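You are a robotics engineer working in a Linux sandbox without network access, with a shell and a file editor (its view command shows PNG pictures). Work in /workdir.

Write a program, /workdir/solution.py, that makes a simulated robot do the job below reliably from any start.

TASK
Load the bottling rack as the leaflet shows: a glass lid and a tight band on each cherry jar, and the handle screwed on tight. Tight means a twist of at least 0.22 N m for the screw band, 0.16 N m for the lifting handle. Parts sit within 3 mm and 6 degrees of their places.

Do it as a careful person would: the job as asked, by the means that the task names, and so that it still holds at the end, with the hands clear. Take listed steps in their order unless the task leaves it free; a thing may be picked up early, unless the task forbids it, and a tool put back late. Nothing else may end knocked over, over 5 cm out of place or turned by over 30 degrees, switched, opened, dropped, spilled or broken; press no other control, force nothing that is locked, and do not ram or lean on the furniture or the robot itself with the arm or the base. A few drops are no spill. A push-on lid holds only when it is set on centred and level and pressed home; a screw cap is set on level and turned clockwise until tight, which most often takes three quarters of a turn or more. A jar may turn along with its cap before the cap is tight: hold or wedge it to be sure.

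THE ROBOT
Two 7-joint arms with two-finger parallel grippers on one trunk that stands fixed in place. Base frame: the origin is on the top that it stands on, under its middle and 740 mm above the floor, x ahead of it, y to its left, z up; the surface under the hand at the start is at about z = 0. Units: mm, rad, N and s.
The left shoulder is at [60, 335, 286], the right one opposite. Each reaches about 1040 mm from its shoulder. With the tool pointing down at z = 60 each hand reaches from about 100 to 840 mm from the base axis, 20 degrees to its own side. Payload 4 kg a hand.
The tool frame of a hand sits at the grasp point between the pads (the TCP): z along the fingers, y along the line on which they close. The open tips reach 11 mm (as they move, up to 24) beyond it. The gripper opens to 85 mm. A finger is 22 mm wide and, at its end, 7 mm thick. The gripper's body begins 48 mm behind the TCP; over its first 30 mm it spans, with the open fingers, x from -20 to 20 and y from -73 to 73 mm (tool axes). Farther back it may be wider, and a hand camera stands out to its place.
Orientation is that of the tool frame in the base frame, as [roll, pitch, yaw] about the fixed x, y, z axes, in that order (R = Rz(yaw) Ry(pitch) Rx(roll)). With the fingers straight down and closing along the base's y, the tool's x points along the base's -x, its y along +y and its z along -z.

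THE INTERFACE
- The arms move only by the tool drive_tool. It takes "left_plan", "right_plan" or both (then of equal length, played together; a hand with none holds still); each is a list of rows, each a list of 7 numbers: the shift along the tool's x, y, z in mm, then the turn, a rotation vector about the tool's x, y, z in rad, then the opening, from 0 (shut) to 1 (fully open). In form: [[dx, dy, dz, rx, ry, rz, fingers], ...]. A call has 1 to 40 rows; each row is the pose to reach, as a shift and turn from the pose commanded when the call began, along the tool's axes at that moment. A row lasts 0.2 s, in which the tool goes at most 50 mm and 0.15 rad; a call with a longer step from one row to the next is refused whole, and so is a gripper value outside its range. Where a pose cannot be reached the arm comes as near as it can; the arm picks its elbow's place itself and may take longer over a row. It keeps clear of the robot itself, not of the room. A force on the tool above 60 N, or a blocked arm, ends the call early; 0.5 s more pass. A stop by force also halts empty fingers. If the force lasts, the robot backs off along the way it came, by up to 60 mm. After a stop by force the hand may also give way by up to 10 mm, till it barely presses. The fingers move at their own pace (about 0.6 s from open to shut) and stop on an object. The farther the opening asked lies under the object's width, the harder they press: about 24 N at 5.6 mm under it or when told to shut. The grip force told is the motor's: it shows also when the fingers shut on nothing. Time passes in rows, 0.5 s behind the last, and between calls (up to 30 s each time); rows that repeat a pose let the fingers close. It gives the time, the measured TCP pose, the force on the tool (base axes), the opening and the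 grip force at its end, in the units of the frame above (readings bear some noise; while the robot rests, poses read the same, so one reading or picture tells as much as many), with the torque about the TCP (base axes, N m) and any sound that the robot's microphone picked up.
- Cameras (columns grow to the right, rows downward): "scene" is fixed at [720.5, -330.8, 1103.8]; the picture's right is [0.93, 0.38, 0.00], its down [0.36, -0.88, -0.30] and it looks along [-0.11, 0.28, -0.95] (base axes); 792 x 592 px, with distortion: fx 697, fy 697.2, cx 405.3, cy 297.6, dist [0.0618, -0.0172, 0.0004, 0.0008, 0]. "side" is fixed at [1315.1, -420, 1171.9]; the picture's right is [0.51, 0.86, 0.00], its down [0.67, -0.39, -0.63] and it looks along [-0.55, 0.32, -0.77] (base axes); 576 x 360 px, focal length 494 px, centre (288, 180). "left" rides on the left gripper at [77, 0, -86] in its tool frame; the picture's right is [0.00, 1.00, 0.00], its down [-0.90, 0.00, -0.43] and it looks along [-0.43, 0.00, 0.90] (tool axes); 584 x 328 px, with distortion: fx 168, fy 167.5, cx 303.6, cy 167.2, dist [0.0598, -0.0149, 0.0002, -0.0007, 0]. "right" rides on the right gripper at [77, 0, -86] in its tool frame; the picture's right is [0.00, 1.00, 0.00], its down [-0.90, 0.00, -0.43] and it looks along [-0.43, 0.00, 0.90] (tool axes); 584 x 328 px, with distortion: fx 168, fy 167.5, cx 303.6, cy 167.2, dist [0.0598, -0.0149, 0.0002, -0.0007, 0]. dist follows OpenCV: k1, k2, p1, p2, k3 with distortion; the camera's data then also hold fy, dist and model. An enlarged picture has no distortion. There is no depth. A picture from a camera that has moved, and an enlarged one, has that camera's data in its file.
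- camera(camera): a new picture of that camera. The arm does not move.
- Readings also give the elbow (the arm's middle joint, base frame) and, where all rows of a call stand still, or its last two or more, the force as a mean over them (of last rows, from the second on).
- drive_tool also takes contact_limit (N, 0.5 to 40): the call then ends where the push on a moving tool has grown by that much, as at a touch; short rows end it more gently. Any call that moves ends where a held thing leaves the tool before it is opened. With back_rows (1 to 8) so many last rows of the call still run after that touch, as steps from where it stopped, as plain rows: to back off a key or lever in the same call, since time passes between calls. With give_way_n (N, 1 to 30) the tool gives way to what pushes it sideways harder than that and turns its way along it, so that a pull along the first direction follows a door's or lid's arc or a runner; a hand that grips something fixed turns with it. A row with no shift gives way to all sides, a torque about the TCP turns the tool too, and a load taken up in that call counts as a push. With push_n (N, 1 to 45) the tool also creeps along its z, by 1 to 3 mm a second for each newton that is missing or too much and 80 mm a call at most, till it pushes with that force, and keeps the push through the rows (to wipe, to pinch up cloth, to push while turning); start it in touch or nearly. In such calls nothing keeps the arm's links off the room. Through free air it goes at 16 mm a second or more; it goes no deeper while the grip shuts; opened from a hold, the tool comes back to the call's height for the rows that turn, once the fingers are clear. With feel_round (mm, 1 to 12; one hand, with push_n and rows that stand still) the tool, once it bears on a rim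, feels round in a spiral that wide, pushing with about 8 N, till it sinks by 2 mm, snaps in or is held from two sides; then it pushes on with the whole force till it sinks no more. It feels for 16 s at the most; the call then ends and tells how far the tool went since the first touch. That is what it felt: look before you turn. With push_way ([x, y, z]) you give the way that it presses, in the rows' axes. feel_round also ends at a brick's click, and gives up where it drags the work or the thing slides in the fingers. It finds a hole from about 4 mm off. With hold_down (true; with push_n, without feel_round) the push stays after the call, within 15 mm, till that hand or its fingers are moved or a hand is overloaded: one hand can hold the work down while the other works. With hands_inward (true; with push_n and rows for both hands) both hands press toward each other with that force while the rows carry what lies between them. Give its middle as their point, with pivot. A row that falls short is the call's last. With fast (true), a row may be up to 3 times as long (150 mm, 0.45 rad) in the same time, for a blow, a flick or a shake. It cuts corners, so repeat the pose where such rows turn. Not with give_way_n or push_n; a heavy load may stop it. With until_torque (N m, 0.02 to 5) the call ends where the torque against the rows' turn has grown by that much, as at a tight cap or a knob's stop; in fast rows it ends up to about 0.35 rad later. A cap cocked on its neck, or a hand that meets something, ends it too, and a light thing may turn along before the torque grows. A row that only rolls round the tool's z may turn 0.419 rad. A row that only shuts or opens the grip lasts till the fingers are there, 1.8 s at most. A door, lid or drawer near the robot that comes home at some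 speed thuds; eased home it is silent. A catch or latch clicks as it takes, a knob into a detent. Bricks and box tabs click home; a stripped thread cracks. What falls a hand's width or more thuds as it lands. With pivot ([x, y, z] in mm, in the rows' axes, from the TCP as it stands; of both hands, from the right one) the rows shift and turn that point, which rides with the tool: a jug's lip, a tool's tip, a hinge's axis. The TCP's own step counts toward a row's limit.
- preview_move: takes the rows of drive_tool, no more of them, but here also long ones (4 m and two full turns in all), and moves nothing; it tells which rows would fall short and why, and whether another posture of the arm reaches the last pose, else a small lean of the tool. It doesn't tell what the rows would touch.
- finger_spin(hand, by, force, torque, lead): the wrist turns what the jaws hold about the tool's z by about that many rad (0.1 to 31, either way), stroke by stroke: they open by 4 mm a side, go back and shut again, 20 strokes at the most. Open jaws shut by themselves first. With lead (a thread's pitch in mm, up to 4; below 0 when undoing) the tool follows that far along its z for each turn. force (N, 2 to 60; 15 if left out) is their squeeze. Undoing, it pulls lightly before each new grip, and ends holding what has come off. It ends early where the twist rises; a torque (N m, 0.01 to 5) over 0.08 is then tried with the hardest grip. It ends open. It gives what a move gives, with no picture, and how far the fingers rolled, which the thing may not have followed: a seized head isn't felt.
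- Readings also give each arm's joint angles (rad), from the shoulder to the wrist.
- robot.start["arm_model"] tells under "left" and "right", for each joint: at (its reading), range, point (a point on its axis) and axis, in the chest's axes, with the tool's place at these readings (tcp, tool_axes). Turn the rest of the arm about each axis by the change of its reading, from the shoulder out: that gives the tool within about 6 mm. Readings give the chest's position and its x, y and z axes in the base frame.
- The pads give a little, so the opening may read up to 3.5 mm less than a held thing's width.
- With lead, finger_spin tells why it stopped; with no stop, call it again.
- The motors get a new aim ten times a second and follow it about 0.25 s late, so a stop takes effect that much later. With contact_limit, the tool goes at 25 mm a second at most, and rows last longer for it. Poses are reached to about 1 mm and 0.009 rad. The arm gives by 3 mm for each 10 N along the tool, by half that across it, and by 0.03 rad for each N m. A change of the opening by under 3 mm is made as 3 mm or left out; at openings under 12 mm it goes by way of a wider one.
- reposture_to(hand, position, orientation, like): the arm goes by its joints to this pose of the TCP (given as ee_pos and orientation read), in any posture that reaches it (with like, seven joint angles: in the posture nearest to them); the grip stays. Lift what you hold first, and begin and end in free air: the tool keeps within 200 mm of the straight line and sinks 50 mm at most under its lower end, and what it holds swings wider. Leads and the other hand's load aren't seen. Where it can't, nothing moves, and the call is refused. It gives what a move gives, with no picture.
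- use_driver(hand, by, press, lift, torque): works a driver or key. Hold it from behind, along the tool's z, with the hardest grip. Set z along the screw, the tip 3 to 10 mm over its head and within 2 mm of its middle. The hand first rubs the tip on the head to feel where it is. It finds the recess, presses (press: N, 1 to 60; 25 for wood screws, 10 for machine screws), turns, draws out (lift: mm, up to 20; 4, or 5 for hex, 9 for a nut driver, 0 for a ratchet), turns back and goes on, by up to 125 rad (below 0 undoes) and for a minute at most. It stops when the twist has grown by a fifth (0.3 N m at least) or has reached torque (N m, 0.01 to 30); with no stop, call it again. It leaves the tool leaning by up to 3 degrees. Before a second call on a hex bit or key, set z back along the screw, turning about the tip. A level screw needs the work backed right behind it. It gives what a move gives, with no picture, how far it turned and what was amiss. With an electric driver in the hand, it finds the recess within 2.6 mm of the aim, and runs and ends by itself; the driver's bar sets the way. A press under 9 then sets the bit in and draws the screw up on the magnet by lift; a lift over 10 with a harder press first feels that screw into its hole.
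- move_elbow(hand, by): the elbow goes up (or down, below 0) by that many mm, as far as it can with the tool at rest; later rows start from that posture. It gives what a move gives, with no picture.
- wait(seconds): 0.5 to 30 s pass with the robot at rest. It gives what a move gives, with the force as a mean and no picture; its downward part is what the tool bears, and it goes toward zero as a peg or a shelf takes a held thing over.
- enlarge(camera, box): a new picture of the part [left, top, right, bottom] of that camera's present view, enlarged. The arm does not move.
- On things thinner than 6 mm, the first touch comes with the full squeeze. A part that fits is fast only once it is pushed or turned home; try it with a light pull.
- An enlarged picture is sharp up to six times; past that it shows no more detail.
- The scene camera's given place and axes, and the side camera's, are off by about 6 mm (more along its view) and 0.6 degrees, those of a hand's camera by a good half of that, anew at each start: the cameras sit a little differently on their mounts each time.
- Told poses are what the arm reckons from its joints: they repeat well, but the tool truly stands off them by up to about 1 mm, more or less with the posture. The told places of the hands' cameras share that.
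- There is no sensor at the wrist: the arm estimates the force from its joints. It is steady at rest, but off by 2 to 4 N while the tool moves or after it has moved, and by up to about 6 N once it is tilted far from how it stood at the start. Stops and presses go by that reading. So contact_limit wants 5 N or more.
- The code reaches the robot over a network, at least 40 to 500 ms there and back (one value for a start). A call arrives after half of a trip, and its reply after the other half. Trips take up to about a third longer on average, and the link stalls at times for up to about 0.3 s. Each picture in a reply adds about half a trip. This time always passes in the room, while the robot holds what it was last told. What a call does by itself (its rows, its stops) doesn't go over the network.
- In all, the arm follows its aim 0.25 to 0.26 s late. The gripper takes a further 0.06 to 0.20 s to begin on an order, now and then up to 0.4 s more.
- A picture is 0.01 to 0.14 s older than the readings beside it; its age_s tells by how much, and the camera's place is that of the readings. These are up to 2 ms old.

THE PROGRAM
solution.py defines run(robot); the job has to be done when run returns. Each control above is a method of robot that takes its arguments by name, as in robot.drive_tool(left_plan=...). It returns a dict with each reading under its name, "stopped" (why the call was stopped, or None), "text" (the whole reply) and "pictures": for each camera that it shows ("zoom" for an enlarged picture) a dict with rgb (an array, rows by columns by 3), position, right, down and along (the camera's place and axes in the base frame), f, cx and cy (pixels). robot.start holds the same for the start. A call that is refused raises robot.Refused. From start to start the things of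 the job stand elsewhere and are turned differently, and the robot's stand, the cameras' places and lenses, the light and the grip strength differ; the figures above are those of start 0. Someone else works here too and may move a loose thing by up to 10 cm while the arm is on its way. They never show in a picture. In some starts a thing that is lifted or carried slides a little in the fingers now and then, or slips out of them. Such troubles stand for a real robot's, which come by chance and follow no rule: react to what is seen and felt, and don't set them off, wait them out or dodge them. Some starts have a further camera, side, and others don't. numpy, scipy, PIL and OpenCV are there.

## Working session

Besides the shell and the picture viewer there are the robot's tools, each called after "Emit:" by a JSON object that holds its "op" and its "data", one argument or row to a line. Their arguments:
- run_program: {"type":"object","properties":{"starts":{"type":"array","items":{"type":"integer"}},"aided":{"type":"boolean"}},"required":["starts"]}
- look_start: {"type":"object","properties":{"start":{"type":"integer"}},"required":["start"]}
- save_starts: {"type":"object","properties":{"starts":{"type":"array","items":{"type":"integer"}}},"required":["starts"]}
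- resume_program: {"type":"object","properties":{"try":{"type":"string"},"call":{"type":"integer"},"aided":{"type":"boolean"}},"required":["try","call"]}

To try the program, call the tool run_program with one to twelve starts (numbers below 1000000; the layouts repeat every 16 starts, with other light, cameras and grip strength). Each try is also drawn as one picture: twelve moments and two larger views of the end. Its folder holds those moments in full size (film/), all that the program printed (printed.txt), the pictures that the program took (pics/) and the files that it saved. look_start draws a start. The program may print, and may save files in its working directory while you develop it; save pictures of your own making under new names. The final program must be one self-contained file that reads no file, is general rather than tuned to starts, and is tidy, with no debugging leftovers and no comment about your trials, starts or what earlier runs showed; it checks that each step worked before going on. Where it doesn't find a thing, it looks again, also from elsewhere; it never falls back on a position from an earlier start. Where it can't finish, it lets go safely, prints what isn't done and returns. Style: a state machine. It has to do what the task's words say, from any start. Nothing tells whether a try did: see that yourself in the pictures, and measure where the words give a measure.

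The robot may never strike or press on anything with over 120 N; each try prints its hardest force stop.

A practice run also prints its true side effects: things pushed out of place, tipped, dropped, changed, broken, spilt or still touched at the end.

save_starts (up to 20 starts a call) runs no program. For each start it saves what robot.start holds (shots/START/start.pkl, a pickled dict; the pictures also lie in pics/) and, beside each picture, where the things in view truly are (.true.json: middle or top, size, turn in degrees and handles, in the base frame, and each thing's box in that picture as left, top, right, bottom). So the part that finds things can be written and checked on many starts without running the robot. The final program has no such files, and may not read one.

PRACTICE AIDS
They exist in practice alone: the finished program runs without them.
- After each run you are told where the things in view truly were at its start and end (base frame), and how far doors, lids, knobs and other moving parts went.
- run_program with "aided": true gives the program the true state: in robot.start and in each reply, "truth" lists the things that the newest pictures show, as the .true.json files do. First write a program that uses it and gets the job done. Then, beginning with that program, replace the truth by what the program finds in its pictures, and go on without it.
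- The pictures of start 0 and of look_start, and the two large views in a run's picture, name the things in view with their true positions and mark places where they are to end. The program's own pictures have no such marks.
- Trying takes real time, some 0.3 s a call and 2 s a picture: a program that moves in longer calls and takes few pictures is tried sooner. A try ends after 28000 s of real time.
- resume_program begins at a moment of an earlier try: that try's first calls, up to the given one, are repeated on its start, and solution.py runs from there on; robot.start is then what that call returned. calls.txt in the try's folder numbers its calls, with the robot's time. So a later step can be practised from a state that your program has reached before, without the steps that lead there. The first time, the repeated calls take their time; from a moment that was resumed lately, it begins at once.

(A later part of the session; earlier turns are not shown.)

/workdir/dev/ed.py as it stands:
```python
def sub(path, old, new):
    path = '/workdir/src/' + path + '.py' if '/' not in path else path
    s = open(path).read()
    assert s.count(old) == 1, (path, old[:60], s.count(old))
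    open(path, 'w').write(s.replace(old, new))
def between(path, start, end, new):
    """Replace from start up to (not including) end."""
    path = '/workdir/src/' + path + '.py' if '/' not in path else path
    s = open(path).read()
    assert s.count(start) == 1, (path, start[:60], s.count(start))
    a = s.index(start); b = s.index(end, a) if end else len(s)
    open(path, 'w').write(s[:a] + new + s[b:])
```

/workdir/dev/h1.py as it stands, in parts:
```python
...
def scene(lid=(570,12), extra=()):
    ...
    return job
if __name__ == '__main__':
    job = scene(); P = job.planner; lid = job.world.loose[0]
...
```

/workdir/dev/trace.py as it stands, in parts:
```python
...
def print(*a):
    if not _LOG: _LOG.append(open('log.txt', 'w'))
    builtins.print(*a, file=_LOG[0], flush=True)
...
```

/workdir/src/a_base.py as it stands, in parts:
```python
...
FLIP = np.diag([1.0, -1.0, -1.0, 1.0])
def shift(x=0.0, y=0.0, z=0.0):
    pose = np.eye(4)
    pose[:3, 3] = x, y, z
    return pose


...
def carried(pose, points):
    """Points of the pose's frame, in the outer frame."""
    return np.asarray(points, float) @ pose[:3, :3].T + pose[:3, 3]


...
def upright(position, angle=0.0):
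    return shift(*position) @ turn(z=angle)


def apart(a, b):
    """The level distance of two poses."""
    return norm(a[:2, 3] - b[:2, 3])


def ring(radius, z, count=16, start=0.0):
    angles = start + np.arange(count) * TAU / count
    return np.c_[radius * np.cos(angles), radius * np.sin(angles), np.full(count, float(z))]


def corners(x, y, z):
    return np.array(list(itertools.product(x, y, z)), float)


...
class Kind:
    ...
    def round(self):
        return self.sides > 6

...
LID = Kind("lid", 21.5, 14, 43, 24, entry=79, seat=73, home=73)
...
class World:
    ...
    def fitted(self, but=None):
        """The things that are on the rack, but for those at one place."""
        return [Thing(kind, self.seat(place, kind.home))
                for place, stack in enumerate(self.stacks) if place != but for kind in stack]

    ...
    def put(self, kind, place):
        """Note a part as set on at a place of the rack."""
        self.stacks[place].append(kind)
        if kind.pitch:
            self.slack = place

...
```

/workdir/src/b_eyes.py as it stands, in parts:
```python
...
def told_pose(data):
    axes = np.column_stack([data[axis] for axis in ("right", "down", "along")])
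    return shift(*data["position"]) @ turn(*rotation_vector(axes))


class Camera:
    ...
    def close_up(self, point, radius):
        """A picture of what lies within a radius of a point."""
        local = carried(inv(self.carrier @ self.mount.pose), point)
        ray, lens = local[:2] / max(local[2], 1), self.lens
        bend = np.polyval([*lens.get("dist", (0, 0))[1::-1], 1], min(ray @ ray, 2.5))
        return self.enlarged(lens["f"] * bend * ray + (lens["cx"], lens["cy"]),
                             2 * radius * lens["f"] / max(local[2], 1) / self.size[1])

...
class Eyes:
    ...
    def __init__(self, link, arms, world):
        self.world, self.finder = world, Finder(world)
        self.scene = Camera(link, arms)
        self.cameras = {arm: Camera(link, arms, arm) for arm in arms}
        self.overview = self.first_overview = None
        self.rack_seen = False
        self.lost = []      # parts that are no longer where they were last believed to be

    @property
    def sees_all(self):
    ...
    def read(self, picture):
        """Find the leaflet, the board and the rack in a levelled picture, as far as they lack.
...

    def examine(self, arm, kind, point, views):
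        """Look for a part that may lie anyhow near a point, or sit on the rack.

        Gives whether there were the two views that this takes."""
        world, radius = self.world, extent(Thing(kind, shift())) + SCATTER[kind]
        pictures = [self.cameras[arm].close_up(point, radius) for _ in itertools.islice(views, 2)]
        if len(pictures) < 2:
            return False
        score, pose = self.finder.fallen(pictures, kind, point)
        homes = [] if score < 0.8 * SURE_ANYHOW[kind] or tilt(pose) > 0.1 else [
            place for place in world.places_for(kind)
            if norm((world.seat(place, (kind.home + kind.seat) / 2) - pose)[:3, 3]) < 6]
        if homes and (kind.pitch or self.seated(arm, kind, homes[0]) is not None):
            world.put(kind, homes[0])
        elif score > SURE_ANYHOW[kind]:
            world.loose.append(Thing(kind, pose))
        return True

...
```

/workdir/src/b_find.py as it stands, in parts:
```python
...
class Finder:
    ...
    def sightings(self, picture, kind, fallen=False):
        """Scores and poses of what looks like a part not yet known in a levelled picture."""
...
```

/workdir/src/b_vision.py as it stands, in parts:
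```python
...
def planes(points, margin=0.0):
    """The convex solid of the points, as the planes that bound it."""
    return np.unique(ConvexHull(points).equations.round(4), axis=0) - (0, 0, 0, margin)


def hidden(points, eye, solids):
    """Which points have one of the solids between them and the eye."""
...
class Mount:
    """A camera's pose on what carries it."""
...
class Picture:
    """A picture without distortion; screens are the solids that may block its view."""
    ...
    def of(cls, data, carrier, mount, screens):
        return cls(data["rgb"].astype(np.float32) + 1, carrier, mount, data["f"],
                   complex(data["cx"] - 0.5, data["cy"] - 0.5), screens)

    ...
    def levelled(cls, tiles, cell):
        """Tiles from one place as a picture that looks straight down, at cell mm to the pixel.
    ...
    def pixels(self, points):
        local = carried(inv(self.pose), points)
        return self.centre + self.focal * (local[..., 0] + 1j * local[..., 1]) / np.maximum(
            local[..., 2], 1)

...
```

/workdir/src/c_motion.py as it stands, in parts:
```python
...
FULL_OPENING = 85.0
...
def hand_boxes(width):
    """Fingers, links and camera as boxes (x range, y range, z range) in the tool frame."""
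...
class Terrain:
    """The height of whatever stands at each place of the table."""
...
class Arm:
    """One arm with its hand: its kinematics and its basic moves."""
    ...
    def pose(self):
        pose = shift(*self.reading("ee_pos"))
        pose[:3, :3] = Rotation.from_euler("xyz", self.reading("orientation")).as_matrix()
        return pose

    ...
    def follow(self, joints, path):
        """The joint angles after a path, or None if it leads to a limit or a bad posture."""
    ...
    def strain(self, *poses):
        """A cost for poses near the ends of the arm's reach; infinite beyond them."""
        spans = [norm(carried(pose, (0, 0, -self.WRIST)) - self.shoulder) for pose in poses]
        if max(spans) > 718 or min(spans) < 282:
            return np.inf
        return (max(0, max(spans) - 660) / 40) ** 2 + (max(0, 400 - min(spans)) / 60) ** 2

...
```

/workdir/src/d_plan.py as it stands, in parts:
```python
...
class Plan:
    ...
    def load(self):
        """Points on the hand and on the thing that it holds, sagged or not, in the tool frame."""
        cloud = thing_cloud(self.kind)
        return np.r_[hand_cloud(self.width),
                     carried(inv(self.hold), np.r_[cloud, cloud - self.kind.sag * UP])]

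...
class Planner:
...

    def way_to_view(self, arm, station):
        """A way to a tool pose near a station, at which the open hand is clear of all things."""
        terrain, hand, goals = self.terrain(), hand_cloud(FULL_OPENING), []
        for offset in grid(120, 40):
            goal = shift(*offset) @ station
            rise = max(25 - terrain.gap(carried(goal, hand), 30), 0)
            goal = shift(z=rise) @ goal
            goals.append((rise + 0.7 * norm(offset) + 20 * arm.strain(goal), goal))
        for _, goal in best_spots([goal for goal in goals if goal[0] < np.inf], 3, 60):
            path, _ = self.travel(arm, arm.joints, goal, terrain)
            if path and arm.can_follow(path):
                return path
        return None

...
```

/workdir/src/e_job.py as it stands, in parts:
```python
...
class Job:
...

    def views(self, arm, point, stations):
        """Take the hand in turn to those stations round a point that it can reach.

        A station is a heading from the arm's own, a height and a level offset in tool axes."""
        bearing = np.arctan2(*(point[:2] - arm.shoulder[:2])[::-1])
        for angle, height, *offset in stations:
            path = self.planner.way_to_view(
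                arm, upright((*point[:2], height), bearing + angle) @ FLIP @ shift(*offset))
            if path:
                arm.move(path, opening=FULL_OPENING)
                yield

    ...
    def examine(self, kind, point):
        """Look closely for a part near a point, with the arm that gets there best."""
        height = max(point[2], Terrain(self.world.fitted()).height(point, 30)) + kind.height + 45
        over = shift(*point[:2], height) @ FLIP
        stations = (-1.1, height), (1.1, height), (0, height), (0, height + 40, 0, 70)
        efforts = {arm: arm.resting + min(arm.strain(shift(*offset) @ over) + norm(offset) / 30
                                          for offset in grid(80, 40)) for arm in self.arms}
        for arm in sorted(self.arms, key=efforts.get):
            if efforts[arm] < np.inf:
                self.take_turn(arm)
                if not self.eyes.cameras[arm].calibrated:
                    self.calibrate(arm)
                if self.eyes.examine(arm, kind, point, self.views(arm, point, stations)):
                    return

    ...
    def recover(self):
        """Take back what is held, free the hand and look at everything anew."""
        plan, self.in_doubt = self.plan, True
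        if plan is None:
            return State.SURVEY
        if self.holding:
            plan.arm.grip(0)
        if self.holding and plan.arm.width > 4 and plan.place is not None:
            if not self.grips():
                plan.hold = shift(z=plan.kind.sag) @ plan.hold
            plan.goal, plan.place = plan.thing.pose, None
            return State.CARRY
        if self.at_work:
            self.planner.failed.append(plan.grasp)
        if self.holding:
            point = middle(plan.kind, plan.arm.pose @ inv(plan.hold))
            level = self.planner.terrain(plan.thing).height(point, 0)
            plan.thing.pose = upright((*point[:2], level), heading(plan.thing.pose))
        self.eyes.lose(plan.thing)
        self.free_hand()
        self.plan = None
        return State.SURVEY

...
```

```bash
cd /workdir && cat src/b_find.py; cat runs/030_start208/pics/459_zoom.json; python3 - <<'E'
import glob, json, numpy as np
for f in sorted(glob.glob('runs/030_start208/pics/*_zoom.json'))[-75:]:
    d=json.load(open(f)); p=np.array(d['position'])
    if p[2]>1000: continue
    a=np.array([570,12,17])-p; x=[a@d[k] for k in ('right','down','along')]
    u=d['cx']+d['f']*x[0]/x[2]; v=d['cy']+d['f']*x[1]/x[2]
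    if 0<u<584 and 0<v<328: print(f[-13:-10], p.round(), round(d['f']), round(u), round(v), end=' | ')
E
```

```text
# ------------------------------------------------------------------------------- finding things

PROPPED = {JAR: (0.17, 0.35), LID: (0.2, 0.4, 0.6), BAND: (0.2, 0.4), RACK: (0.07,)}
LEVEL = (6, 6, 0.01, 0.0001, 0.0001, 0.2)   # the freedom of a thing that lies flat,
SEATED = (2, 2, 1, 0.02, 0.02, 0.05)        # of one that sits on the rack,
LOOSE = (4, 4, 0.5, 0.1, 0.1, 0.2)          # of one that may lean
FREE = (4, 4, 6, 0.15, 0.15, 0.2)           # and of one that may lie anyhow
SCATTER = {JAR: 35, LID: 35, BAND: 35, HANDLE: 70}  # how far round a clue a part is looked for

# The least scores of a thing: where it is expected, anywhere on the table, and in any attitude.
SURE = {JAR: 0.6, LID: 0.35, BAND: 0.9, HANDLE: 0.62, RACK: 1.0, BOARD: 0.5, LEAFLET: 0.45}
SURE_ANYWHERE = {**SURE, HANDLE: 0.75}
SURE_ANYHOW = {JAR: 0.52, LID: 0.62, BAND: 0.75, HANDLE: 0.62}


def extent(thing):
    """The radius of the view that a thing needs."""
    return max(thing.kind.radius, thing.kind.height / 2) + (75 if thing.load else 25)


def level_frame(kind, pose):
    """Level axes through a thing's middle, in its own frame."""
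    return inv(pose) @ shift(*middle(kind, pose))


def lies_square(pose):
    return abs(wrapped(tilt(pose), np.pi)) < 0.01


def turned_like(kind, pose, model):
    """Of the poses in which a thing looks the same, the one that is nearest to a model."""
    angle = heading(inv(pose) @ model)
    return pose @ turn(z=angle - (0 if kind.round else wrapped(angle, TAU / kind.sides)))


def grid(reach, step):
    """Level shifts within a square."""
    row = step * np.arange(-(reach // step), reach // step + 1)
    return corners(row, row, (0,))


@lru_cache(None)
def underside(kind):
    """Points on which a thing may rest."""
    return {JAR: np.r_[GLASS, hexagon(25, 0), ring(21.5, 72)], HANDLE: np.r_[BAR, SOCKET],
            LID: lathed((8, 0), (16.5, 0), (21.5, 6), (21.5, 14)), BAND: SKIRT,
            RACK: corners((-70, 70), (-70, 70), (0,))}[kind]


def grounded(kind, pose):
    """A pose moved so that the thing rests on level ground with its middle over the origin."""
    return shift(*-middle(kind, pose)[:2], -carried(pose, underside(kind))[:, 2].min()) @ pose


@lru_cache(None)
def stances(kind):
    """The poses in which a thing may stand on level ground or lean on the board's edge."""
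    rolls = {JAR: np.arange(-4, 4) * TAU / 24, HANDLE: np.arange(-9, 9) * TAU / 36,
             RACK: np.arange(-4, 5) * 0.06}.get(kind, (0,))
    leans = [np.zeros(3)] + [way for angle in PROPPED.get(kind, ())
                             for way in ring(angle, 0, max(int(30 * angle) + 1, 6))]
    poses = [turn(*way) @ turn(z=roll) for way in leans for roll in rolls]
    return [grounded(kind, pose) for pose in poses + [FLIP] * kind.round]


@lru_cache(None)
def attitudes(kind):
    """Poses that cover all the ways in which a part may lie, with its middle at the origin."""
    step, rolls = {JAR: (np.pi / 12, 4), HANDLE: (np.pi / 18, 6)}.get(kind, (np.pi / 18, 1))
    return [turn(z=way) @ turn(x=angle) @ turn(z=roll) @ shift(z=-kind.height / 2)
            for angle in np.arange(0, np.pi + 0.01 if kind.round else 2, step)
            for way in np.linspace(0, TAU, int(TAU * abs(np.sin(angle)) / step) + 2)[1:]
            for roll in np.arange(rolls) * TAU / 12]


def best_of(findings, count=None):
    """The best of pairs of a score and a pose, or a list of so many best ones."""
    ranked = sorted(findings, key=lambda finding: -finding[0])
    return ranked[:count] if count else ranked[0] if ranked else (0.0, None)


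def find_leaflet(picture):
    """The leaflet is the largest patch of print in a levelled picture."""
    front, guesses = np.cross(PAGE[1] - PAGE[0], LEAFLET_SLOPE), []
    for row, column in peaks(blurred(print_density(picture.rgb), 40), 1, 10):
        spot = picture.point(complex(column, row), LEAFLET.height / 2)
        for angle in np.arange(0, TAU, 0.06):
            pose = shift(*spot[:2]) @ turn(z=angle) @ shift(y=-PAGE[:, 1].mean())
            if (carried(inv(pose), picture.eye) - PAGE[0]) @ front > 0:
                guesses.append(slid_over(picture, Thing(LEAFLET, pose), grid(120, 6), 6))
    return best_of([fitted([picture], Thing(LEAFLET, pose), LEVEL, shift(), 12)
                    for _, pose in best_of(guesses, 6)])


def find_board(picture):
    """The board is less yellow than what lies round it in a levelled picture."""
    grey = replace(picture, rgb=greyness(picture.rgb))
    small, findings = grey.reduced(2), []
    for pose in likenesses(small, BOARD, [turn(z=a) for a in np.arange(0, np.pi, 0.03)], 20):
        lines = carried(pose, dashes(rectangle(BOARD_HALF, BOARD.height), 8))
        across = 10 * np.cross(lines[:, 1] - lines[:, 0], UP)
        inner, outer = lines[:, 0] - across, lines[:, 0] + across
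        shown = small.shows(inner) & small.shows(outer)
        inner, outer = (sampled(small.rgb, small.pixels(side))[0, :, 0] for side in (inner, outer))
        steps = np.clip((inner / (outer + 1) - 1) / 0.17, 0, 1)
        findings.append((steps @ shown / np.sqrt(len(lines) * max(shown.sum(), 1)), pose))
    return best_of([(score, fitted([grey], Thing(BOARD, pose), LEVEL, shift(), 8)[1])
                    for score, pose in best_of(findings, 1)])


def find_in_hand(picture, kind, tool, hold):
    """The match and pose of a held thing, which may have slid or swung between the pads.

    The handle may also have rolled about its bar."""
    pads, expected = tool @ shift(z=finger_reach(kind.width) - 8), tool @ inv(hold)
    grip = carried(inv(expected), pads[:3, 3])
    spread = (0.7, 0.3, 0.5, 0.03 if kind is HANDLE else 0.005, 0.015, 0.01)

    def discounted(score, pose):
        slide = carried(pose, grip) - pads[:3, 3]
        unlikely = (0.03 * norm(slide[:2]) + 0.01 * abs(slide[2]) + 0.03 * max(slide[2], 0)
                    + 0.7 * tilt(inv(expected) @ pose))
        return score / (1 + unlikely), pose

    def best_fit(guesses):
        return best_of([
            discounted(*fitted([picture], Thing(kind, pose), spread, inv(pose) @ pads, 0.6))
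            for _, pose in best_of([discounted(*guess) for guess in guesses], 6)])

    creeps = corners(np.arange(-3, 3.1, 0.6), (0,), (0,)) @ tool[:3, :3].T
    sags = np.arange(-1.5, max(kind.sag + 4, 14), 0.75)
    creeps = (creeps - np.outer(sags, UP)[:, None]).reshape(-1, 3)
    slides = corners(np.arange(-9, 9.1, 0.9), (0,), np.arange(-3, sags[-1], 1.2)) @ tool[:3, :3].T
    guesses = []
    for start in [expected] + [expected @ turn(z=TAU / 6)] * (kind is JAR):
        guesses += [slid_over(picture, Thing(kind, start), part, 0.4)
                    for part in np.array_split(creeps, len(sags) // 5)]
        guesses += [slid_over(picture, Thing(kind, pads @ turn(y=swing) @ inv(pads) @ start),
                              slides, 0.5) for swing in np.arange(-0.45, 0.46, 0.03)]
    score, pose = best_fit(guesses)
    if kind is not HANDLE:
        return score, pose
    rolls = corners(np.arange(-20, 21) * 0.0125, np.arange(-6, 7) * 0.02, (0,))
    return best_fit([slid_over(picture, Thing(kind, pose @ CROSSING @ turn(*roll) @ inv(CROSSING)),
                               slides / 2.5, 0.5) for roll in rolls])


def novelties(picture, earlier):
    """Points near which a levelled picture has edges that an earlier one lacks, low and high."""
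    small, old = picture.reduced(2).blanked(), earlier.reduced(2)
    now, then = (1 - 4 / (4 + np.abs(view.edges) ** 2) for view in (small, old))
    then = cv2.warpPerspective(then, small.projection @ inv(old.projection), now.shape[::-1])
    new = blurred(np.maximum(now - cv2.dilate(then, np.ones((3, 3))), 0), 14)
    return [small.point(complex(column, row), height)
            for row, column in peaks(new - 0.06, 3, 20) for height in (25, 95)]


def tint(picture, points, channel):
    """How much stronger than blue a colour channel is at points, as a logarithm."""
    colours = sampled(picture.rgb, picture.pixels(points))[0] + 1
    return np.median(np.log(colours[:, channel] / colours[:, 2]))


def colour_score(picture, kind, pose):
    """How much its colours speak for a toppled band, or against a lid.

    A lid's seal is redder than its middle, most of all where it is not seen through the glass."""
    if kind is LID:
        seal, glass = (tint(picture, carried(pose, ring(radius, 7.5, 24)), 0)
                       for radius in (19.2, 8))
        side = np.sign(carried(inv(pose), picture.eye)[2])
        return -np.clip(max((seal - glass - 0.7) * side, glass - seal - 0.1), 0, 0.4)
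    if kind is BAND and tilt(pose) > TOPPLED:
        wall = carried(pose, lathed((23.5, 5), (23.5, 16)))
        wall = wall[picture.shows(wall)]
        return np.clip((tint(picture, wall, 1) - 0.45) / 2, 0, 0.18) if len(wall) else 0.0
    return 0.0


def evidence(picture, thing):
    """How much a picture speaks for a thing in its pose."""
    sighting = Sighting(picture, thing)
    return sighting.match() + sighting.closure() + colour_score(picture, thing.kind, thing.pose)


def tumbled(first, second, kind, point, shifts, blur):
    """Likely poses of a part that lies anyhow, at one of the shifts from a point."""
    guesses = []
    for score, pose in best_of([slid_over(first, Thing(kind, shift(*point) @ way), shifts, blur)
                                for way in attitudes(kind)], 60):
        ray = middle(kind, pose) - first.eye
        depths = np.outer(np.arange(-36, 37, 3), ray / norm(ray))[:, None] + grid(2, 2)
        more, pose = slid_over(second, Thing(kind, pose), depths.reshape(-1, 3), blur)
        guesses.append((score + more, pose))
    return [pose for _, pose in best_of(guesses, 14)]


class Finder:
    """Finds things that rest on the table, the board or the rack."""

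    def __init__(self, world):
        self.world = world

    def doubt(self, kind, pose):
        """How much speaks against a thing resting in a pose: it sinks in, floats or would tip."""
        world, points = self.world, carried(pose, underside(kind))
        if TOPPLED < tilt(pose) < np.pi - TOPPLED or (
                kind is not RACK and world.rack and world.inside_rack(points).max() > 0):
            return 0.05
        sunk = (world.ground(points, -4) - points[:, 2]).max()
        afloat = (points[:, 2] - world.ground(points, 4)).min()
        doubt = 0.02 * np.clip(max(sunk, afloat) - 1.5, 0, 10)
        if lies_square(pose):
            return doubt
        straddles = world.ground(points, 4).max() > world.ground(points, -4).min()
        return doubt + (0.03 if straddles else 0.2)

    def score(self, pictures, thing):
        """How much speaks for a thing in its pose."""
        return (np.mean([evidence(picture, thing) for picture in pictures])
                - self.doubt(thing.kind, thing.pose))

    def levels(self, point, reach, square):
        """The heights of the ground on which a thing near a point may rest."""
        inside = self.world.inside_board(point)
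        if not square:
            return [0.0] if inside < 45 else [BOARD.height]
        return [0.0] * int(inside < reach - 8) + [BOARD.height] * int(inside > -reach - 8)

    def near(self, picture, guess, reach):
        """The score and pose of the likeliest thing of a guess's kind within reach of it."""
        kind, point = guess.kind, middle(guess.kind, guess.pose)
        picture = picture.round_about(point, extent(guess) + reach)
        at_edge = abs(self.world.inside_board(point)) < kind.radius + reach + 10
        pixel, shifts, lying, propped = picture.pixels(point), grid(reach, 2.0), [], []
        for stance in stances(kind):
            square = lies_square(stance)
            for level in self.levels(point, reach, square) if square or at_edge else ():
                spot = picture.point(pixel, level + middle(kind, stance)[2])
                pose = upright((*spot[:2], level), heading(guess.pose)) @ stance
                score, pose = slid_over(picture, replace(guess, pose=pose), shifts, 1.2)
                (lying if square else propped).append((score - self.doubt(kind, pose) / 2, pose))
        loose = best_of(lying, 2) + best_of(propped, 5) + [slid_over(picture, guess, shifts, 1.2)]
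        findings = [fitted([picture], replace(guess, pose=pose), spread, level_frame(kind, pose), 2)
                    for guesses, spread in ((best_of(lying, 4), LEVEL), (loose, LOOSE))
                    for _, pose in guesses]
        _, pose = best_of([(match - self.doubt(kind, pose) + colour_score(picture, kind, pose),
                            pose) for match, pose in findings])
        return self.score([picture], replace(guess, pose=pose)), pose

    def wedged(self, picture, kind):
        """Likely poses of a lid or band that stands on edge between two pockets of the rack."""
        shifts = corners(np.arange(8, 66, 2), np.arange(-10, 11, 2), (-2, 0, 2, 5, 9))
        leans, guesses = np.arange(1, 2.2, 0.14), []
        for quarter, way, angle in itertools.product(range(4), range(-2, 3), np.r_[leans, -leans]):
            gap = self.world.seat(STUD, JAR.home) @ turn(z=quarter * TAU / 4)
            guess = Thing(kind, gap @ grounded(kind, turn(z=0.2 * way) @ turn(x=angle)))
            guesses.append(slid_over(picture, guess, shifts @ gap[:3, :3].T, 1.2))
        return [pose for _, pose in best_of(guesses, 8)]

    def anyhow(self, pictures, kind, point, reach):
        """The score and pose of a part not yet known that lies anyhow near a point in two views."""
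        world, things = self.world, self.world.things()
        known = [middle(kind, thing.pose) for thing in things if thing.kind is kind]
        screened = [picture.behind(things) for picture in pictures]
        standing = Thing(kind, shift(*point[:2], point[2] - kind.height / 2))
        guesses = [self.near(picture, standing, 20)[1] for picture in screened]
        guesses += [world.seat(place, kind.home) for place in world.places_for(kind)
                    if apart(world.seat(place, 0), standing.pose) < 2 * reach]
        if kind.round and world.inside_rack(point) > 0:
            guesses += [pose for picture in screened for pose in self.wedged(picture, kind)]
        for first, second in itertools.permutations(pictures):
            shifts = grid(reach, max(reach / 20, 2.5))
            for other in (other for other in known if abs(other[2] - point[2]) < 40):
                taken = first.point(first.pixels(other), point[2])
                shifts = shifts[norm(point + shifts - taken, axis=1) > 20]
            if len(shifts):
                guesses += tumbled(first, second, kind, point, shifts, max(reach / 28, 1.8))

        def best(poses):
            return best_of([(self.score(screened, Thing(kind, pose)), pose)
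                            for pose in poses if world.has_room(kind, pose)])

        score, free = best(fitted(screened, Thing(kind, pose), FREE, level_frame(kind, pose), 4)[1]
                           for pose in guesses)
        if free is None:
            return score, free
        return best([free] + [self.near(picture, Thing(kind, free), 6)[1] for picture in screened])

    def fallen(self, pictures, kind, point):
        """The score and pose of a lost part near a clue; a doubtful find is looked at again."""
        score, pose = self.anyhow(pictures, kind, point, SCATTER[kind])
        if 0.65 < score / SURE_ANYHOW[kind] < 1.4:
            return best_of([(score, pose), self.anyhow(pictures, kind, middle(kind, pose), 20)])
        return score, pose

    def rack(self, picture):
        """The score and pose of the rack in a levelled picture; it keeps its front."""
        known, findings = self.world.rack, []
        turns = [turn(z=angle) for angle in np.arange(0, np.pi, 0.12)]
        guesses = [shift(z=BOARD.height) @ pose @ turn(z=quarter) for quarter in (0, np.pi / 2)
                   for pose in likenesses(picture.reduced(6).blanked(), RACK, turns, 2)]
        for pose in guesses + ([known.pose] if known else []):
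            if known and np.cos(heading(pose) - heading(known.pose)) < 0:
                pose = pose @ turn(z=np.pi)
            findings.append(self.near(picture, Thing(RACK, pose, self.world.load()), 12))
        score, pose = best_of(findings)
        return score, self.world.settled(pose, leaning=not self.world.is_flat(pose))

    def rack_and_mount(self, pictures, rack):
        """Fit the rack and a hand camera's mount to several pictures; gives the worst match.

        The fit starts from the shifts of both that best explain where each picture shows it."""
        world, mount = self.world, pictures[0].mount
        findings = [self.near(picture, rack, 22) for picture in pictures]
        leaning = not world.is_flat(best_of(findings)[1])
        rack.pose = world.settled(best_of(findings)[1], leaning)
        slopes = [np.c_[np.eye(3, 2), -picture.carrier[:3, :3]] for picture in pictures]
        offsets = [(pose - rack.pose)[:3, 3] for _, pose in findings]
        shifts = np.linalg.lstsq(np.vstack([*slopes, 0.2 * np.eye(5)[2:]]),
                                 np.r_[np.ravel(offsets), 0, 0, 0], rcond=None)[0]
        rack.pose, mount.pose = shift(*shifts[:2]) @ rack.pose, shift(*shifts[2:]) @ mount.pose
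        tool_axes = inv(mount.pose) @ shift(*mount.pose[:3, 3])
        freedoms = [Freedom(mount, (4, 4, 5, 0.005, 0.005, 0.0004), tool_axes),
                    Freedom(rack, (10, 10, 0.01, 0.05, 0.05, 0.1) if leaning else LEVEL)]
        for reach in (12, 3, 2):
            rack.pose = world.settled(rack.pose, leaning)
            sightings = [Sighting(picture, rack) for picture in pictures]
            adjust(sightings, freedoms, reach)
        return min(sighting.match() for sighting in sightings)

    def seated(self, picture, kind, place):
        """The score and pose of a part that may sit at a place of the rack."""
        world = self.world
        home = Thing(kind, world.seat(place, kind.home))
        picture = picture.round_about(middle(kind, home.pose), extent(home))
        picture = picture.behind(world.fitted(but=place))
        rolls = {JAR: (0, TAU / 6), HANDLE: np.arange(-36, 36) * TAU / 144}.get(kind, (0,))
        guesses = [Thing(kind, home.pose @ shift(z=rise) @ turn(z=roll))
                   for roll in rolls for rise in np.arange(0, kind.seat - kind.home + 1, 2.5)]
        _, pose = best_of([slid_over(picture, guess, grid(3, 1), 0.8) for guess in guesses])
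        _, pose = fitted([picture], Thing(kind, pose), SEATED, shift(), 1.5)
        return evidence(picture, Thing(kind, pose)), pose

    def is_open(self, picture, place):
        """Whether the cherries show in the mouth of the jar at a place."""
        world = self.world
        mouth = carried(world.seat(place, LID.home + 6), np.r_[ring(5, 0), ring(11, 0)])
        inside = carried(world.seat(place, JAR.home + 60), np.r_[ring(3, 0), ring(7, 0)])
        red = redness(sampled(picture.rgb, picture.pixels(inside))).mean()
        return picture.shows(mouth).mean() > 0.8 and red > 0.5

    def sightings(self, picture, kind, fallen=False):
        """Scores and poses of what looks like a part not yet known in a levelled picture."""
        world = self.world
        view = picture.behind(world.fitted() + world.loose)
        small = view.reduced(3).blanked()
        if kind is JAR:
            tops = peaks(blurred(redness(small.rgb), 7) - 0.1, 8, 10)
            poses = [shift(*small.point(complex(column, row), 50)[:2]) for row, column in tops]
        elif kind is HANDLE:
            poses = likenesses(small, kind, stances(kind), 40, sides=6)
        else:
            poses = likenesses(small, kind, [shift()], 16, sides=6)
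        if fallen and kind.pitch:
            on_its_side = grounded(kind, turn(x=np.pi / 2))
            poses += likenesses(small, kind, [turn(z=way) @ on_its_side
                                              for way in np.arange(0, TAU, 0.13)], 10, sides=6)
        return best_of([self.near(view, Thing(kind, shift(z=BOARD.height) @ pose), 10)
                        for pose in poses if world.is_in_range(pose[:3, 3])
                        and apart(pose, picture.pose) < 1.4 * picture.eye[2]
                        and (fallen or world.inside_rack(pose[:3, 3]) < -5)], 50)

    def add_parts(self, picture):
        """Add the parts that a levelled picture shows to the loose things, as far as they lack."""
        world = self.world
        for kind in (JAR, HANDLE, BAND, LID):
            for score, pose in self.sightings(picture, kind) if world.missing(kind) else ():
                if score > SURE_ANYWHERE[kind] and world.missing(kind) and all(
                        norm(middle(kind, pose) - middle(other.kind, other.pose)) > 25
                        for other in world.loose):
                    world.loose.append(Thing(kind, pose))
{"position": [156.9, -185.1, 161.4], "right": [-0.4027, -0.9153, -0.0043], "down": [-0.8291, 0.3627, 0.4255], "along": [-0.3879, 0.1749, -0.9049], "f": 338.8, "cx": 290.8, "cy": 144.5, "age_s": 0.044}256 [ 510. -318.  117.] 525 32 251 | 261 [ 473. -306.   78.] 480 158 310 | 283 [ 427. -153.  213.] 276 19 132 | 305 [ 636. -105.  162.] 360 289 170 | 308 [602.  88. 163.] 323 286 166 | 328 [ 404. -116.  218.] 413 106 294 | 359 [ 639. -106.  164.] 365 289 168 | 363 [601.  88. 163.] 322 287 165 | 382 [ 405. -116.  217.] 413 104 295 | 421 [ 640. -106.  162.] 363 289 169 | 424 [602.  89. 163.] 325 287 165 | 443 [ 405. -116.  218.] 413 104 293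 | 
```

```bash
cd /workdir && python3 - <<'E'
import cv2, numpy as np
ims=[cv2.imread(f'runs/030_start208/pics/{n}_zoom.png') for n in (305,308,421,424)]
cv2.imwrite('/tmp/v208.png', np.vstack([np.hstack(ims[:2]), np.hstack(ims[2:])]))
E
```

```text
(no output)
```

View /tmp/v208.png

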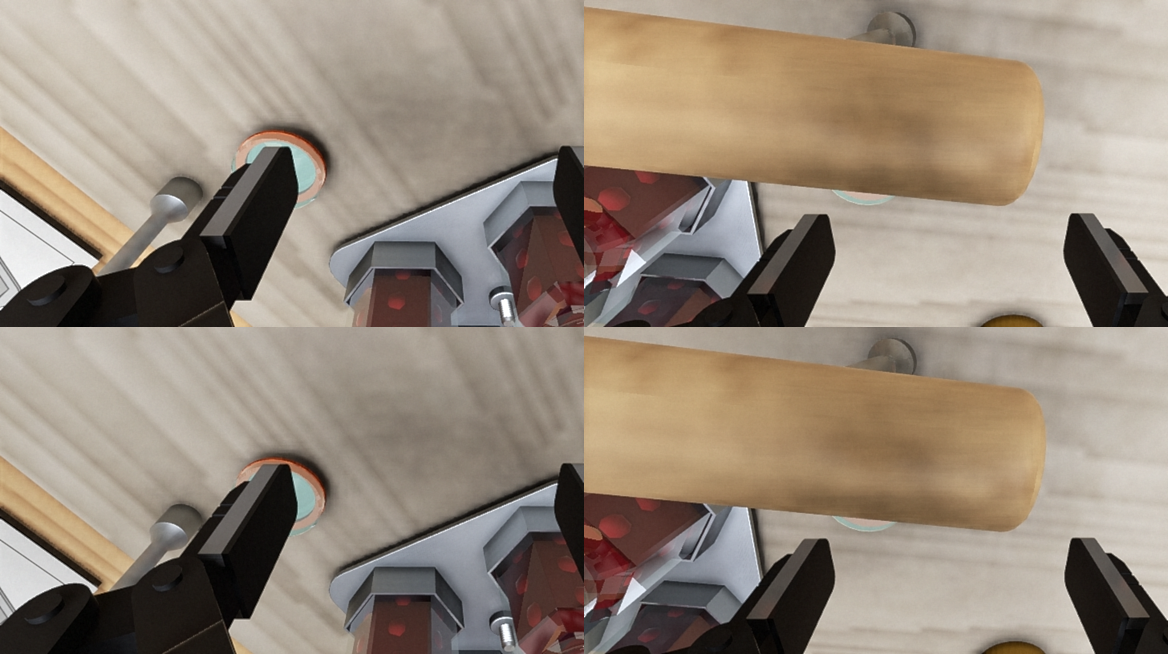

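```bash
cd /workdir && sed -n 1,150p src/b_vision.py; sed -n 60,99p src/a_base.py
```

```text
# ------------------------------------------------------------------------------- pictures
#
# Pixels are complex numbers, column + i row. An edge in a picture is a complex number too,
# whose angle is twice the edge's direction and whose size is its strength.

WORKSPACE = np.array([(-150, -750), (1250, 750)])


def sampled(image, pixels):
    if np.iscomplexobj(image):
        pairs = image.view(np.float32).reshape(*image.shape, 2)
        return sampled(pairs, pixels).view(np.complex64)[..., 0]
    places = np.ascontiguousarray(np.atleast_2d(pixels), np.complex64)
    return cv2.remap(image, places.view(np.float32).reshape(*places.shape, 2), None,
                     cv2.INTER_LINEAR, borderMode=cv2.BORDER_CONSTANT)


def blurred(image, sigma):
    if np.iscomplexobj(image):
        return blurred(image.real, sigma) + 1j * blurred(image.imag, sigma)
    return cv2.GaussianBlur(image, (0, 0), sigma)


def edge_field(rgb):
    """The edges of a picture; 1 is about the weakest that stands out from the grain."""
    tone = np.log(blurred(rgb, 0.9) + 25)
    doubled = ((cv2.Scharr(tone, -1, 0, 1) - 1j * cv2.Scharr(tone, -1, 1, 0)) ** 2).sum(axis=2)
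    strength = np.sqrt(np.abs(doubled)) + 1e-6
    grain = np.median(strength[(rgb[..., 0] > 0) | ~rgb.any()])
    return doubled / strength / np.clip(3 * grain, 0.35, 0.9)


def widened(edges, sigma):
    """The edges, thinned to lines of like strength and then spread over some pixels."""
    strength = np.abs(edges)
    rows, columns = np.indices(strength.shape, np.float32)
    here, across = columns + 1j * rows, 1j * np.sqrt(edges / (strength + 1e-6))
    crest = strength >= np.maximum(sampled(strength, here + across),
                                   sampled(strength, here - across))
    lines = edges * crest * strength / (1 + strength ** 2)
    return (blurred(lines, sigma) * sigma * TAU ** 0.5).astype(np.complex64)


def planes(points, margin=0.0):
    """The convex solid of the points, as the planes that bound it."""
    return np.unique(ConvexHull(points).equations.round(4), axis=0) - (0, 0, 0, margin)


def hidden(points, eye, solids):
    """Which points have one of the solids between them and the eye."""
    covered = np.zeros(len(points), bool)
    for solid in solids:
        far, near = points @ solid[:, :3].T + solid[:, 3], solid[:, :3] @ eye + solid[:, 3]
        share = far / np.where(far == near, 1e-9, far - near)
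        enter = np.where(far > 0, np.where(near >= 0, 2, share), 0).max(axis=1)
        covered |= enter < np.where((near > 0) & (far <= 0), share, 1).min(axis=1)
    return covered


@dataclass(eq=False)
class Mount:
    """A camera's pose on what carries it."""
    pose: np.ndarray = field(default_factory=shift)


@dataclass(eq=False)
class Picture:
    """A picture without distortion; screens are the solids that may block its view."""
    rgb: np.ndarray
    carrier: np.ndarray
    mount: Mount
    focal: float
    centre: complex
    screens: list = field(default_factory=list)
    spreads: dict = field(default_factory=dict, init=False)

    @classmethod
    def of(cls, data, carrier, mount, screens):
        return cls(data["rgb"].astype(np.float32) + 1, carrier, mount, data["f"],
                   complex(data["cx"] - 0.5, data["cy"] - 0.5), screens)

    @classmethod
    def levelled(cls, tiles, cell):
        """Tiles from one place as a picture that looks straight down, at cell mm to the pixel.

        What no tile shows is black."""
        eye, (near, right), (far, left) = tiles[0].eye, *WORKSPACE
        size = int((far - near) / cell), int((left - right) / cell)
        whole = cls(np.zeros((*size[::-1], 3), np.float32), shift(*eye) @ FLIP, Mount(),
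                    eye[2] / cell, complex(eye[0] - near, left - eye[1]) / cell, tiles[0].screens)
        total = np.zeros(size[::-1], np.float32)
        for tile in tiles:
            warp = whole.projection @ inv(tile.projection)
            inward = cv2.distanceTransform(tile.filled.astype(np.uint8), cv2.DIST_L1, 3)
            weight = cv2.warpPerspective(np.minimum(inward, 60) * tile.focal ** 3, warp, size)
            whole.rgb += cv2.warpPerspective(tile.rgb, warp, size) * weight[..., None]
            total += weight
        whole.rgb /= np.maximum(total, 1)[..., None]
        return whole

    @property
    def pose(self):
        return self.carrier @ self.mount.pose

    @property
    def eye(self):
        return self.pose[:3, 3]

    @property
    def projection(self):
        """The matrix that takes directions to pixels."""
        return np.array([[self.focal, 0, self.centre.real], [0, self.focal, self.centre.imag],
                         [0, 0, 1]]) @ self.pose[:3, :3].T

    @cached_property
    def filled(self):
        """1 where the picture has content, away from its borders."""
        return cv2.erode((self.rgb[..., 0] > 0).astype(np.float32), np.ones((9, 9)), borderValue=0)

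    @cached_property
    def edges(self):
        return edge_field(self.rgb) * self.filled

    def spread(self, sigma):
        sigma = 1.4 ** max(round(np.log(sigma) / np.log(1.4)), 0)
        if sigma not in self.spreads:
            self.spreads[sigma] = widened(self.edges, sigma)
        return self.spreads[sigma]

    def scale(self, points):
        """Pixels to the mm at points."""
        return self.focal / np.maximum(carried(inv(self.pose), points)[..., 2], 1)

    def pixels(self, points):
        local = carried(inv(self.pose), points)
        return self.centre + self.focal * (local[..., 0] + 1j * local[..., 1]) / np.maximum(
            local[..., 2], 1)

    def lines(self, ends):
        """The pixels and directions of short lines (n, 2, 3)."""
        a, b = self.pixels(ends).T
        return (a + b) / 2, (b - a) / (np.abs(b - a) + 1e-9)

    def shows(self, points):
        """Which points lie in the picture and behind no screen."""
        inside = sampled(self.filled, self.pixels(points))[0] > 0.5
        return inside & ~hidden(points, self.eye, self.screens)

    side = np.hypot(x, y)
    return np.array([-y, x, 0.0]) * (np.arctan2(side, z) / side if side > 1e-9 else 1.0)


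def tilt(pose):
    """The angle between the pose's z axis and the outer frame's."""
    return np.arccos(np.clip(pose[2, 2], -1, 1))


def heading(pose):
    """The compass direction of the pose's x axis, with its lean taken out."""
    x, y, _ = turn(*-lean(pose))[:3, :3] @ pose[:3, 0]
    return np.arctan2(y, x)


def upright(position, angle=0.0):
    return shift(*position) @ turn(z=angle)


def apart(a, b):
    """The level distance of two poses."""
    return norm(a[:2, 3] - b[:2, 3])


def ring(radius, z, count=16, start=0.0):
    angles = start + np.arange(count) * TAU / count
    return np.c_[radius * np.cos(angles), radius * np.sin(angles), np.full(count, float(z))]


def corners(x, y, z):
    return np.array(list(itertools.product(x, y, z)), float)


def spread(items, cost, count, alike):
    """The cheapest items, no two of them alike."""
    chosen = []
    for item in sorted(items, key=cost):
        if len(chosen) < count and not any(alike(item, other) for other in chosen):
            chosen.append(item)
    return chosen
```

```bash
cd /workdir && python3 - <<'E'
exec(open('dev/ed.py').read())
sub('b_eyes', '''        self.lost = []      # parts that are no longer where they were last believed to be
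''', '''        self.lost = []      # parts that are no longer where they were last believed to be
        self.vantages = []  # pairs of a point that was examined and the place of the eye
''')
sub('b_eyes', '''    def examine(self, arm, kind, point, views):
''', '''    def hindrance(self, arm, point):
        """A function that gives, for a tool pose, a cost for the view that it has of a point.

        Fingers and things may be in the way, and a view that was had before tells little."""
        lens = self.cameras[arm].mount.pose[:3, 3]
        spots = point + np.r_[ring(10, 0, 6), ring(26, 0, 12)]
        fingers = [planes(corners(*box), 1.0) for box in hand_boxes(FULL_OPENING)[:6]]
        solids = [planes(solid) for thing in self.world.loose + self.world.fitted()
                  if apart(thing.pose, shift(*point)) < 200 for solid in thing.solids()]

        def cost(tool):
            eye = carried(tool, lens)
            covered = hidden(spots, eye, solids) | hidden(carried(inv(tool), spots), lens, fingers)
            return 250 * covered.mean() + sum(
                max(90 - norm(eye - earlier), 0) for other, earlier in self.vantages
                if norm(other - point) < 20)

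        return cost

    def examine(self, arm, kind, point, views):
''')
sub('b_eyes', '''        pictures = [self.cameras[arm].close_up(point, radius) for _ in itertools.islice(views, 2)]
''', '''        pictures = []
        for _ in itertools.islice(views, 2):
            pictures.append(self.cameras[arm].close_up(point, radius))
            self.vantages.append((point, pictures[-1].eye))
''')
sub('d_plan', '''    def way_to_view(self, arm, station):
''', '''    def way_to_view(self, arm, station, hindrance):
''')
sub('d_plan', '''            goals.append((rise + 0.7 * norm(offset) + 20 * arm.strain(goal), goal))
''', '''            cost = rise + 0.7 * norm(offset) + 20 * arm.strain(goal) + hindrance(goal)
            goals.append((cost, goal))
''')
sub('e_job', '''    def views(self, arm, point, stations):
''', '''    def views(self, arm, point, stations, hindrance=lambda tool: 0):
''')
sub('e_job', '''            path = self.planner.way_to_view(
                arm, upright((*point[:2], height), bearing + angle) @ FLIP @ shift(*offset))
''', '''            station = upright((*point[:2], height), bearing + angle) @ FLIP @ shift(*offset)
            path = self.planner.way_to_view(arm, station, hindrance)
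''')
sub('e_job', '''                if self.eyes.examine(arm, kind, point, self.views(arm, point, stations)):
''', '''                views = self.views(arm, point, stations, self.eyes.hindrance(arm, point))
                if self.eyes.examine(arm, kind, point, views):
''')
sub('e_job', '''        if self.at_work:
            self.planner.failed.append(plan.grasp)
''', '''        self.planner.failed.append(plan.grasp)
''')
E
cat > dev/h2.py <<'E'
exec(open('/workdir/dev/h1.py').read().split("if __name__")[0])
import json
def mk(job):
    for a in job.arms:
        a.move = lambda path, a=a, **k: put(a, a.follow(a.joints, path))
job = scene(); mk(job); w = job.world; lid = w.loose.pop(0)
for point in ([570,12,17.],[430,-44,32.],[540,60,17.],[620,71,17.]):
  point = np.array(point)
  for arm in job.arms[:1]:
    for attempt in range(3):
        put(arm, Arm.REST)
        height = max(point[2], Terrain(w.fitted()).height(point, 30)) + LID.height + 45
        stations = (-1.1, height), (1.1, height), (0, height), (0, height + 40, 0, 70)
        h = job.eyes.hindrance(arm, point); out = []; t = time.time()
        for _ in itertools.islice(job.views(arm, point, stations, h), 2):
            eye = (arm.pose @ job.eyes.cameras[arm].mount.pose)[:3, 3]
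            v, job.eyes.vantages = job.eyes.vantages, []
            out.append('eye %s hid %.2f' % ((eye - point).round(), h(arm.pose) / 250)); job.eyes.vantages = v + [(point, eye)]
        print(point, arm.side, out, '%.1f s' % (time.time() - t))
# the scene camera's score
def load(n):
    d = json.load(open(f'/workdir/runs/030_start208/pics/{n}_zoom.json')); d['rgb'] = cv2.imread(f'/workdir/runs/030_start208/pics/{n}_zoom.png')[:, :, ::-1]
    return Picture.of(d, shift(), Mount(told_pose(d)), [])
ov = Picture.levelled([load(n) for n in range(409, 418)], 2/3)
F = job.eyes.finder
print([(round(s, 2), p[:3, 3].round()) for s, p in F.sightings(ov, LID)[:6]])
c = ov.pixels(np.array([540, 0, 17.])); x, y = int(c.real), int(c.imag)
cv2.imwrite('/tmp/ov.png', cv2.resize(ov.rgb[y-150:y+150, x-250:x+250, ::-1].clip(0, 255).astype(np.uint8), None, fx=2, fy=2))
E
OMP_NUM_THREADS=1 python3 dev/h2.py
```

```text
[570.  12.  17.] right ['eye [148. -77. 146.] hid 0.00', 'eye [ 30.  37. 146.] hid 0.00'] 0.2 s
[570.  12.  17.] right ['eye [ 68. -77. 196.] hid 0.00', 'eye [-50.  37. 203.] hid 0.00'] 0.2 s
[570.  12.  17.] right ['eye [ 148. -157.  146.] hid 0.00', 'eye [-90. 197. 146.] hid 0.00'] 0.2 s
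[430. -44.  32.] right ['eye [ 70. -33. 188.] hid 0.06', 'eye [-15.  76. 188.] hid 0.00'] 0.2 s
[430. -44.  32.] right ['eye [-50.   7. 146.] hid 0.00', 'eye [ 25. -44. 146.] hid 0.00'] 0.2 s
[430. -44.  32.] right ['eye [110.   7. 188.] hid 0.06', 'eye [ 25.  36. 188.] hid 0.00'] 0.2 s
[540.  60.  17.] right ['eye [ -9.  49. 146.] hid 0.00', 'eye [-57. 156. 170.] hid 0.00'] 0.2 s
[540.  60.  17.] right ['eye [ 71. -31. 236.] hid 0.06', 'eye [-17.  75. 236.] hid 0.00'] 0.2 s
[540.  60.  17.] right ['eye [ -9. -31. 203.] hid 0.00', 'eye [ 63. -44. 146.] hid 0.00'] 0.2 s
[620.  71.  17.] right ['eye [109. -75. 146.] hid 0.00', 'eye [ 28.  -4. 146.] hid 0.00'] 0.2 s
[620.  71.  17.] right ['eye [  29. -155.  146.] hid 0.00', 'eye [-52. -44. 171.] hid 0.00'] 0.2 s
[620.  71.  17.] right ['eye [ 29. -35. 236.] hid 0.00', 'eye [-52.  76. 236.] hid 0.00'] 0.2 s
[(np.float64(0.74), array([578.,  10.,  10.])), (np.float64(0.67), array([888., 256.,   0.])), (np.float64(0.49), array([939., 192.,   0.])), (np.float64(0.47), array([957., 255.,  -0.])), (np.float64(0.41), array([879., 192.,  -0.])), (np.float64(0.4), array([770., 194.,  -0.]))]
```

View /tmp/ov.png

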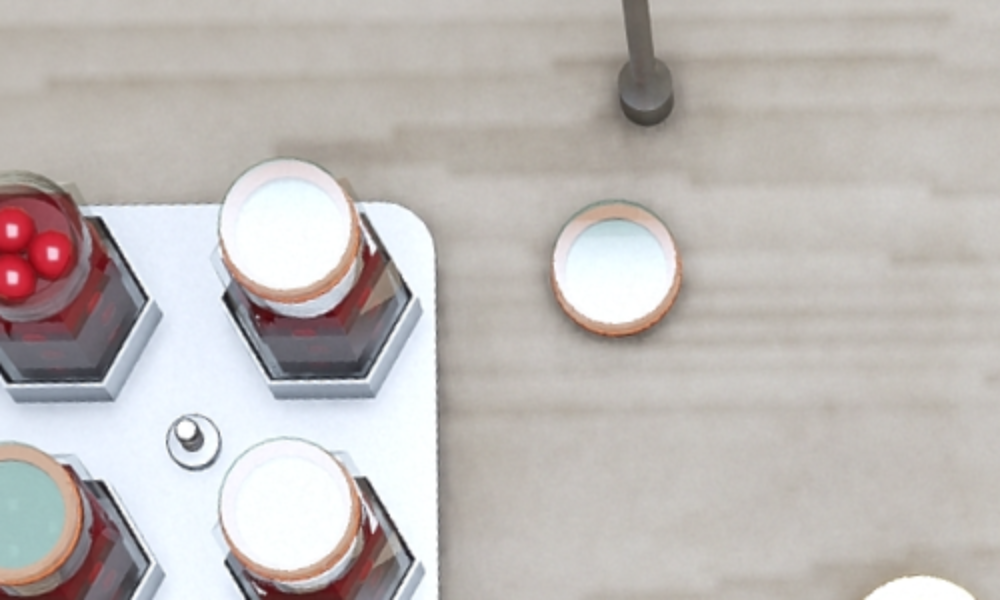

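```bash
cd /workdir && python3 - <<'E'
import glob, json, numpy as np, cv2
ims=[]
for f in sorted(glob.glob('runs/030_start208/pics/*_zoom.json')):
    n=int(f[-13:-10]); d=json.load(open(f)); p=np.array(d['position'])
    if n<285 or p[2]>1000: continue
    r=np.array(d['along'])+np.array(d['right'])*(292-d['cx'])/d['f']+np.array(d['down'])*(164-d['cy'])/d['f']
    print(n, (p+r*(17-p[2])/r[2])[:2].round(), end=' ')
ims=[cv2.imread(f'runs/030_start208/pics/{n}_zoom.png') for n in (450,453,456,459)]
cv2.imwrite('/tmp/v208.png', np.vstack([np.hstack(ims[:2]), np.hstack(ims[2:])]))
E
```

```text
289 [373. -58.] 305 [572.   8.] 308 [573.  13.] 311 [ 475. -172.] 315 [ 476. -177.] 321 [ 146. -161.] 324 [ 154. -159.] 328 [432. -35.] 331 [421. -46.] 334 [ 203. -190.] 338 [ 202. -191.] 341 [  88. -153.] 344 [  85. -154.] 359 [571.   9.] 363 [573.  13.] 366 [ 476. -172.] 369 [ 476. -177.] 376 [ 142. -161.] 379 [ 157. -159.] 382 [432. -34.] 385 [421. -46.] 389 [ 494. -101.] 392 [ 492. -104.] 395 [ 204. -190.] 398 [ 202. -190.] 402 [  88. -153.] 405 [  86. -154.] 421 [572.   9.] 424 [572.  13.] 427 [ 475. -171.] 430 [ 476. -177.] 437 [ 151. -161.] 440 [ 167. -159.] 443 [432. -34.] 446 [421. -45.] 450 [ 208. -191.] 453 [ 207. -191.] 456 [  88. -153.] 459 [  85. -154.] 
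```

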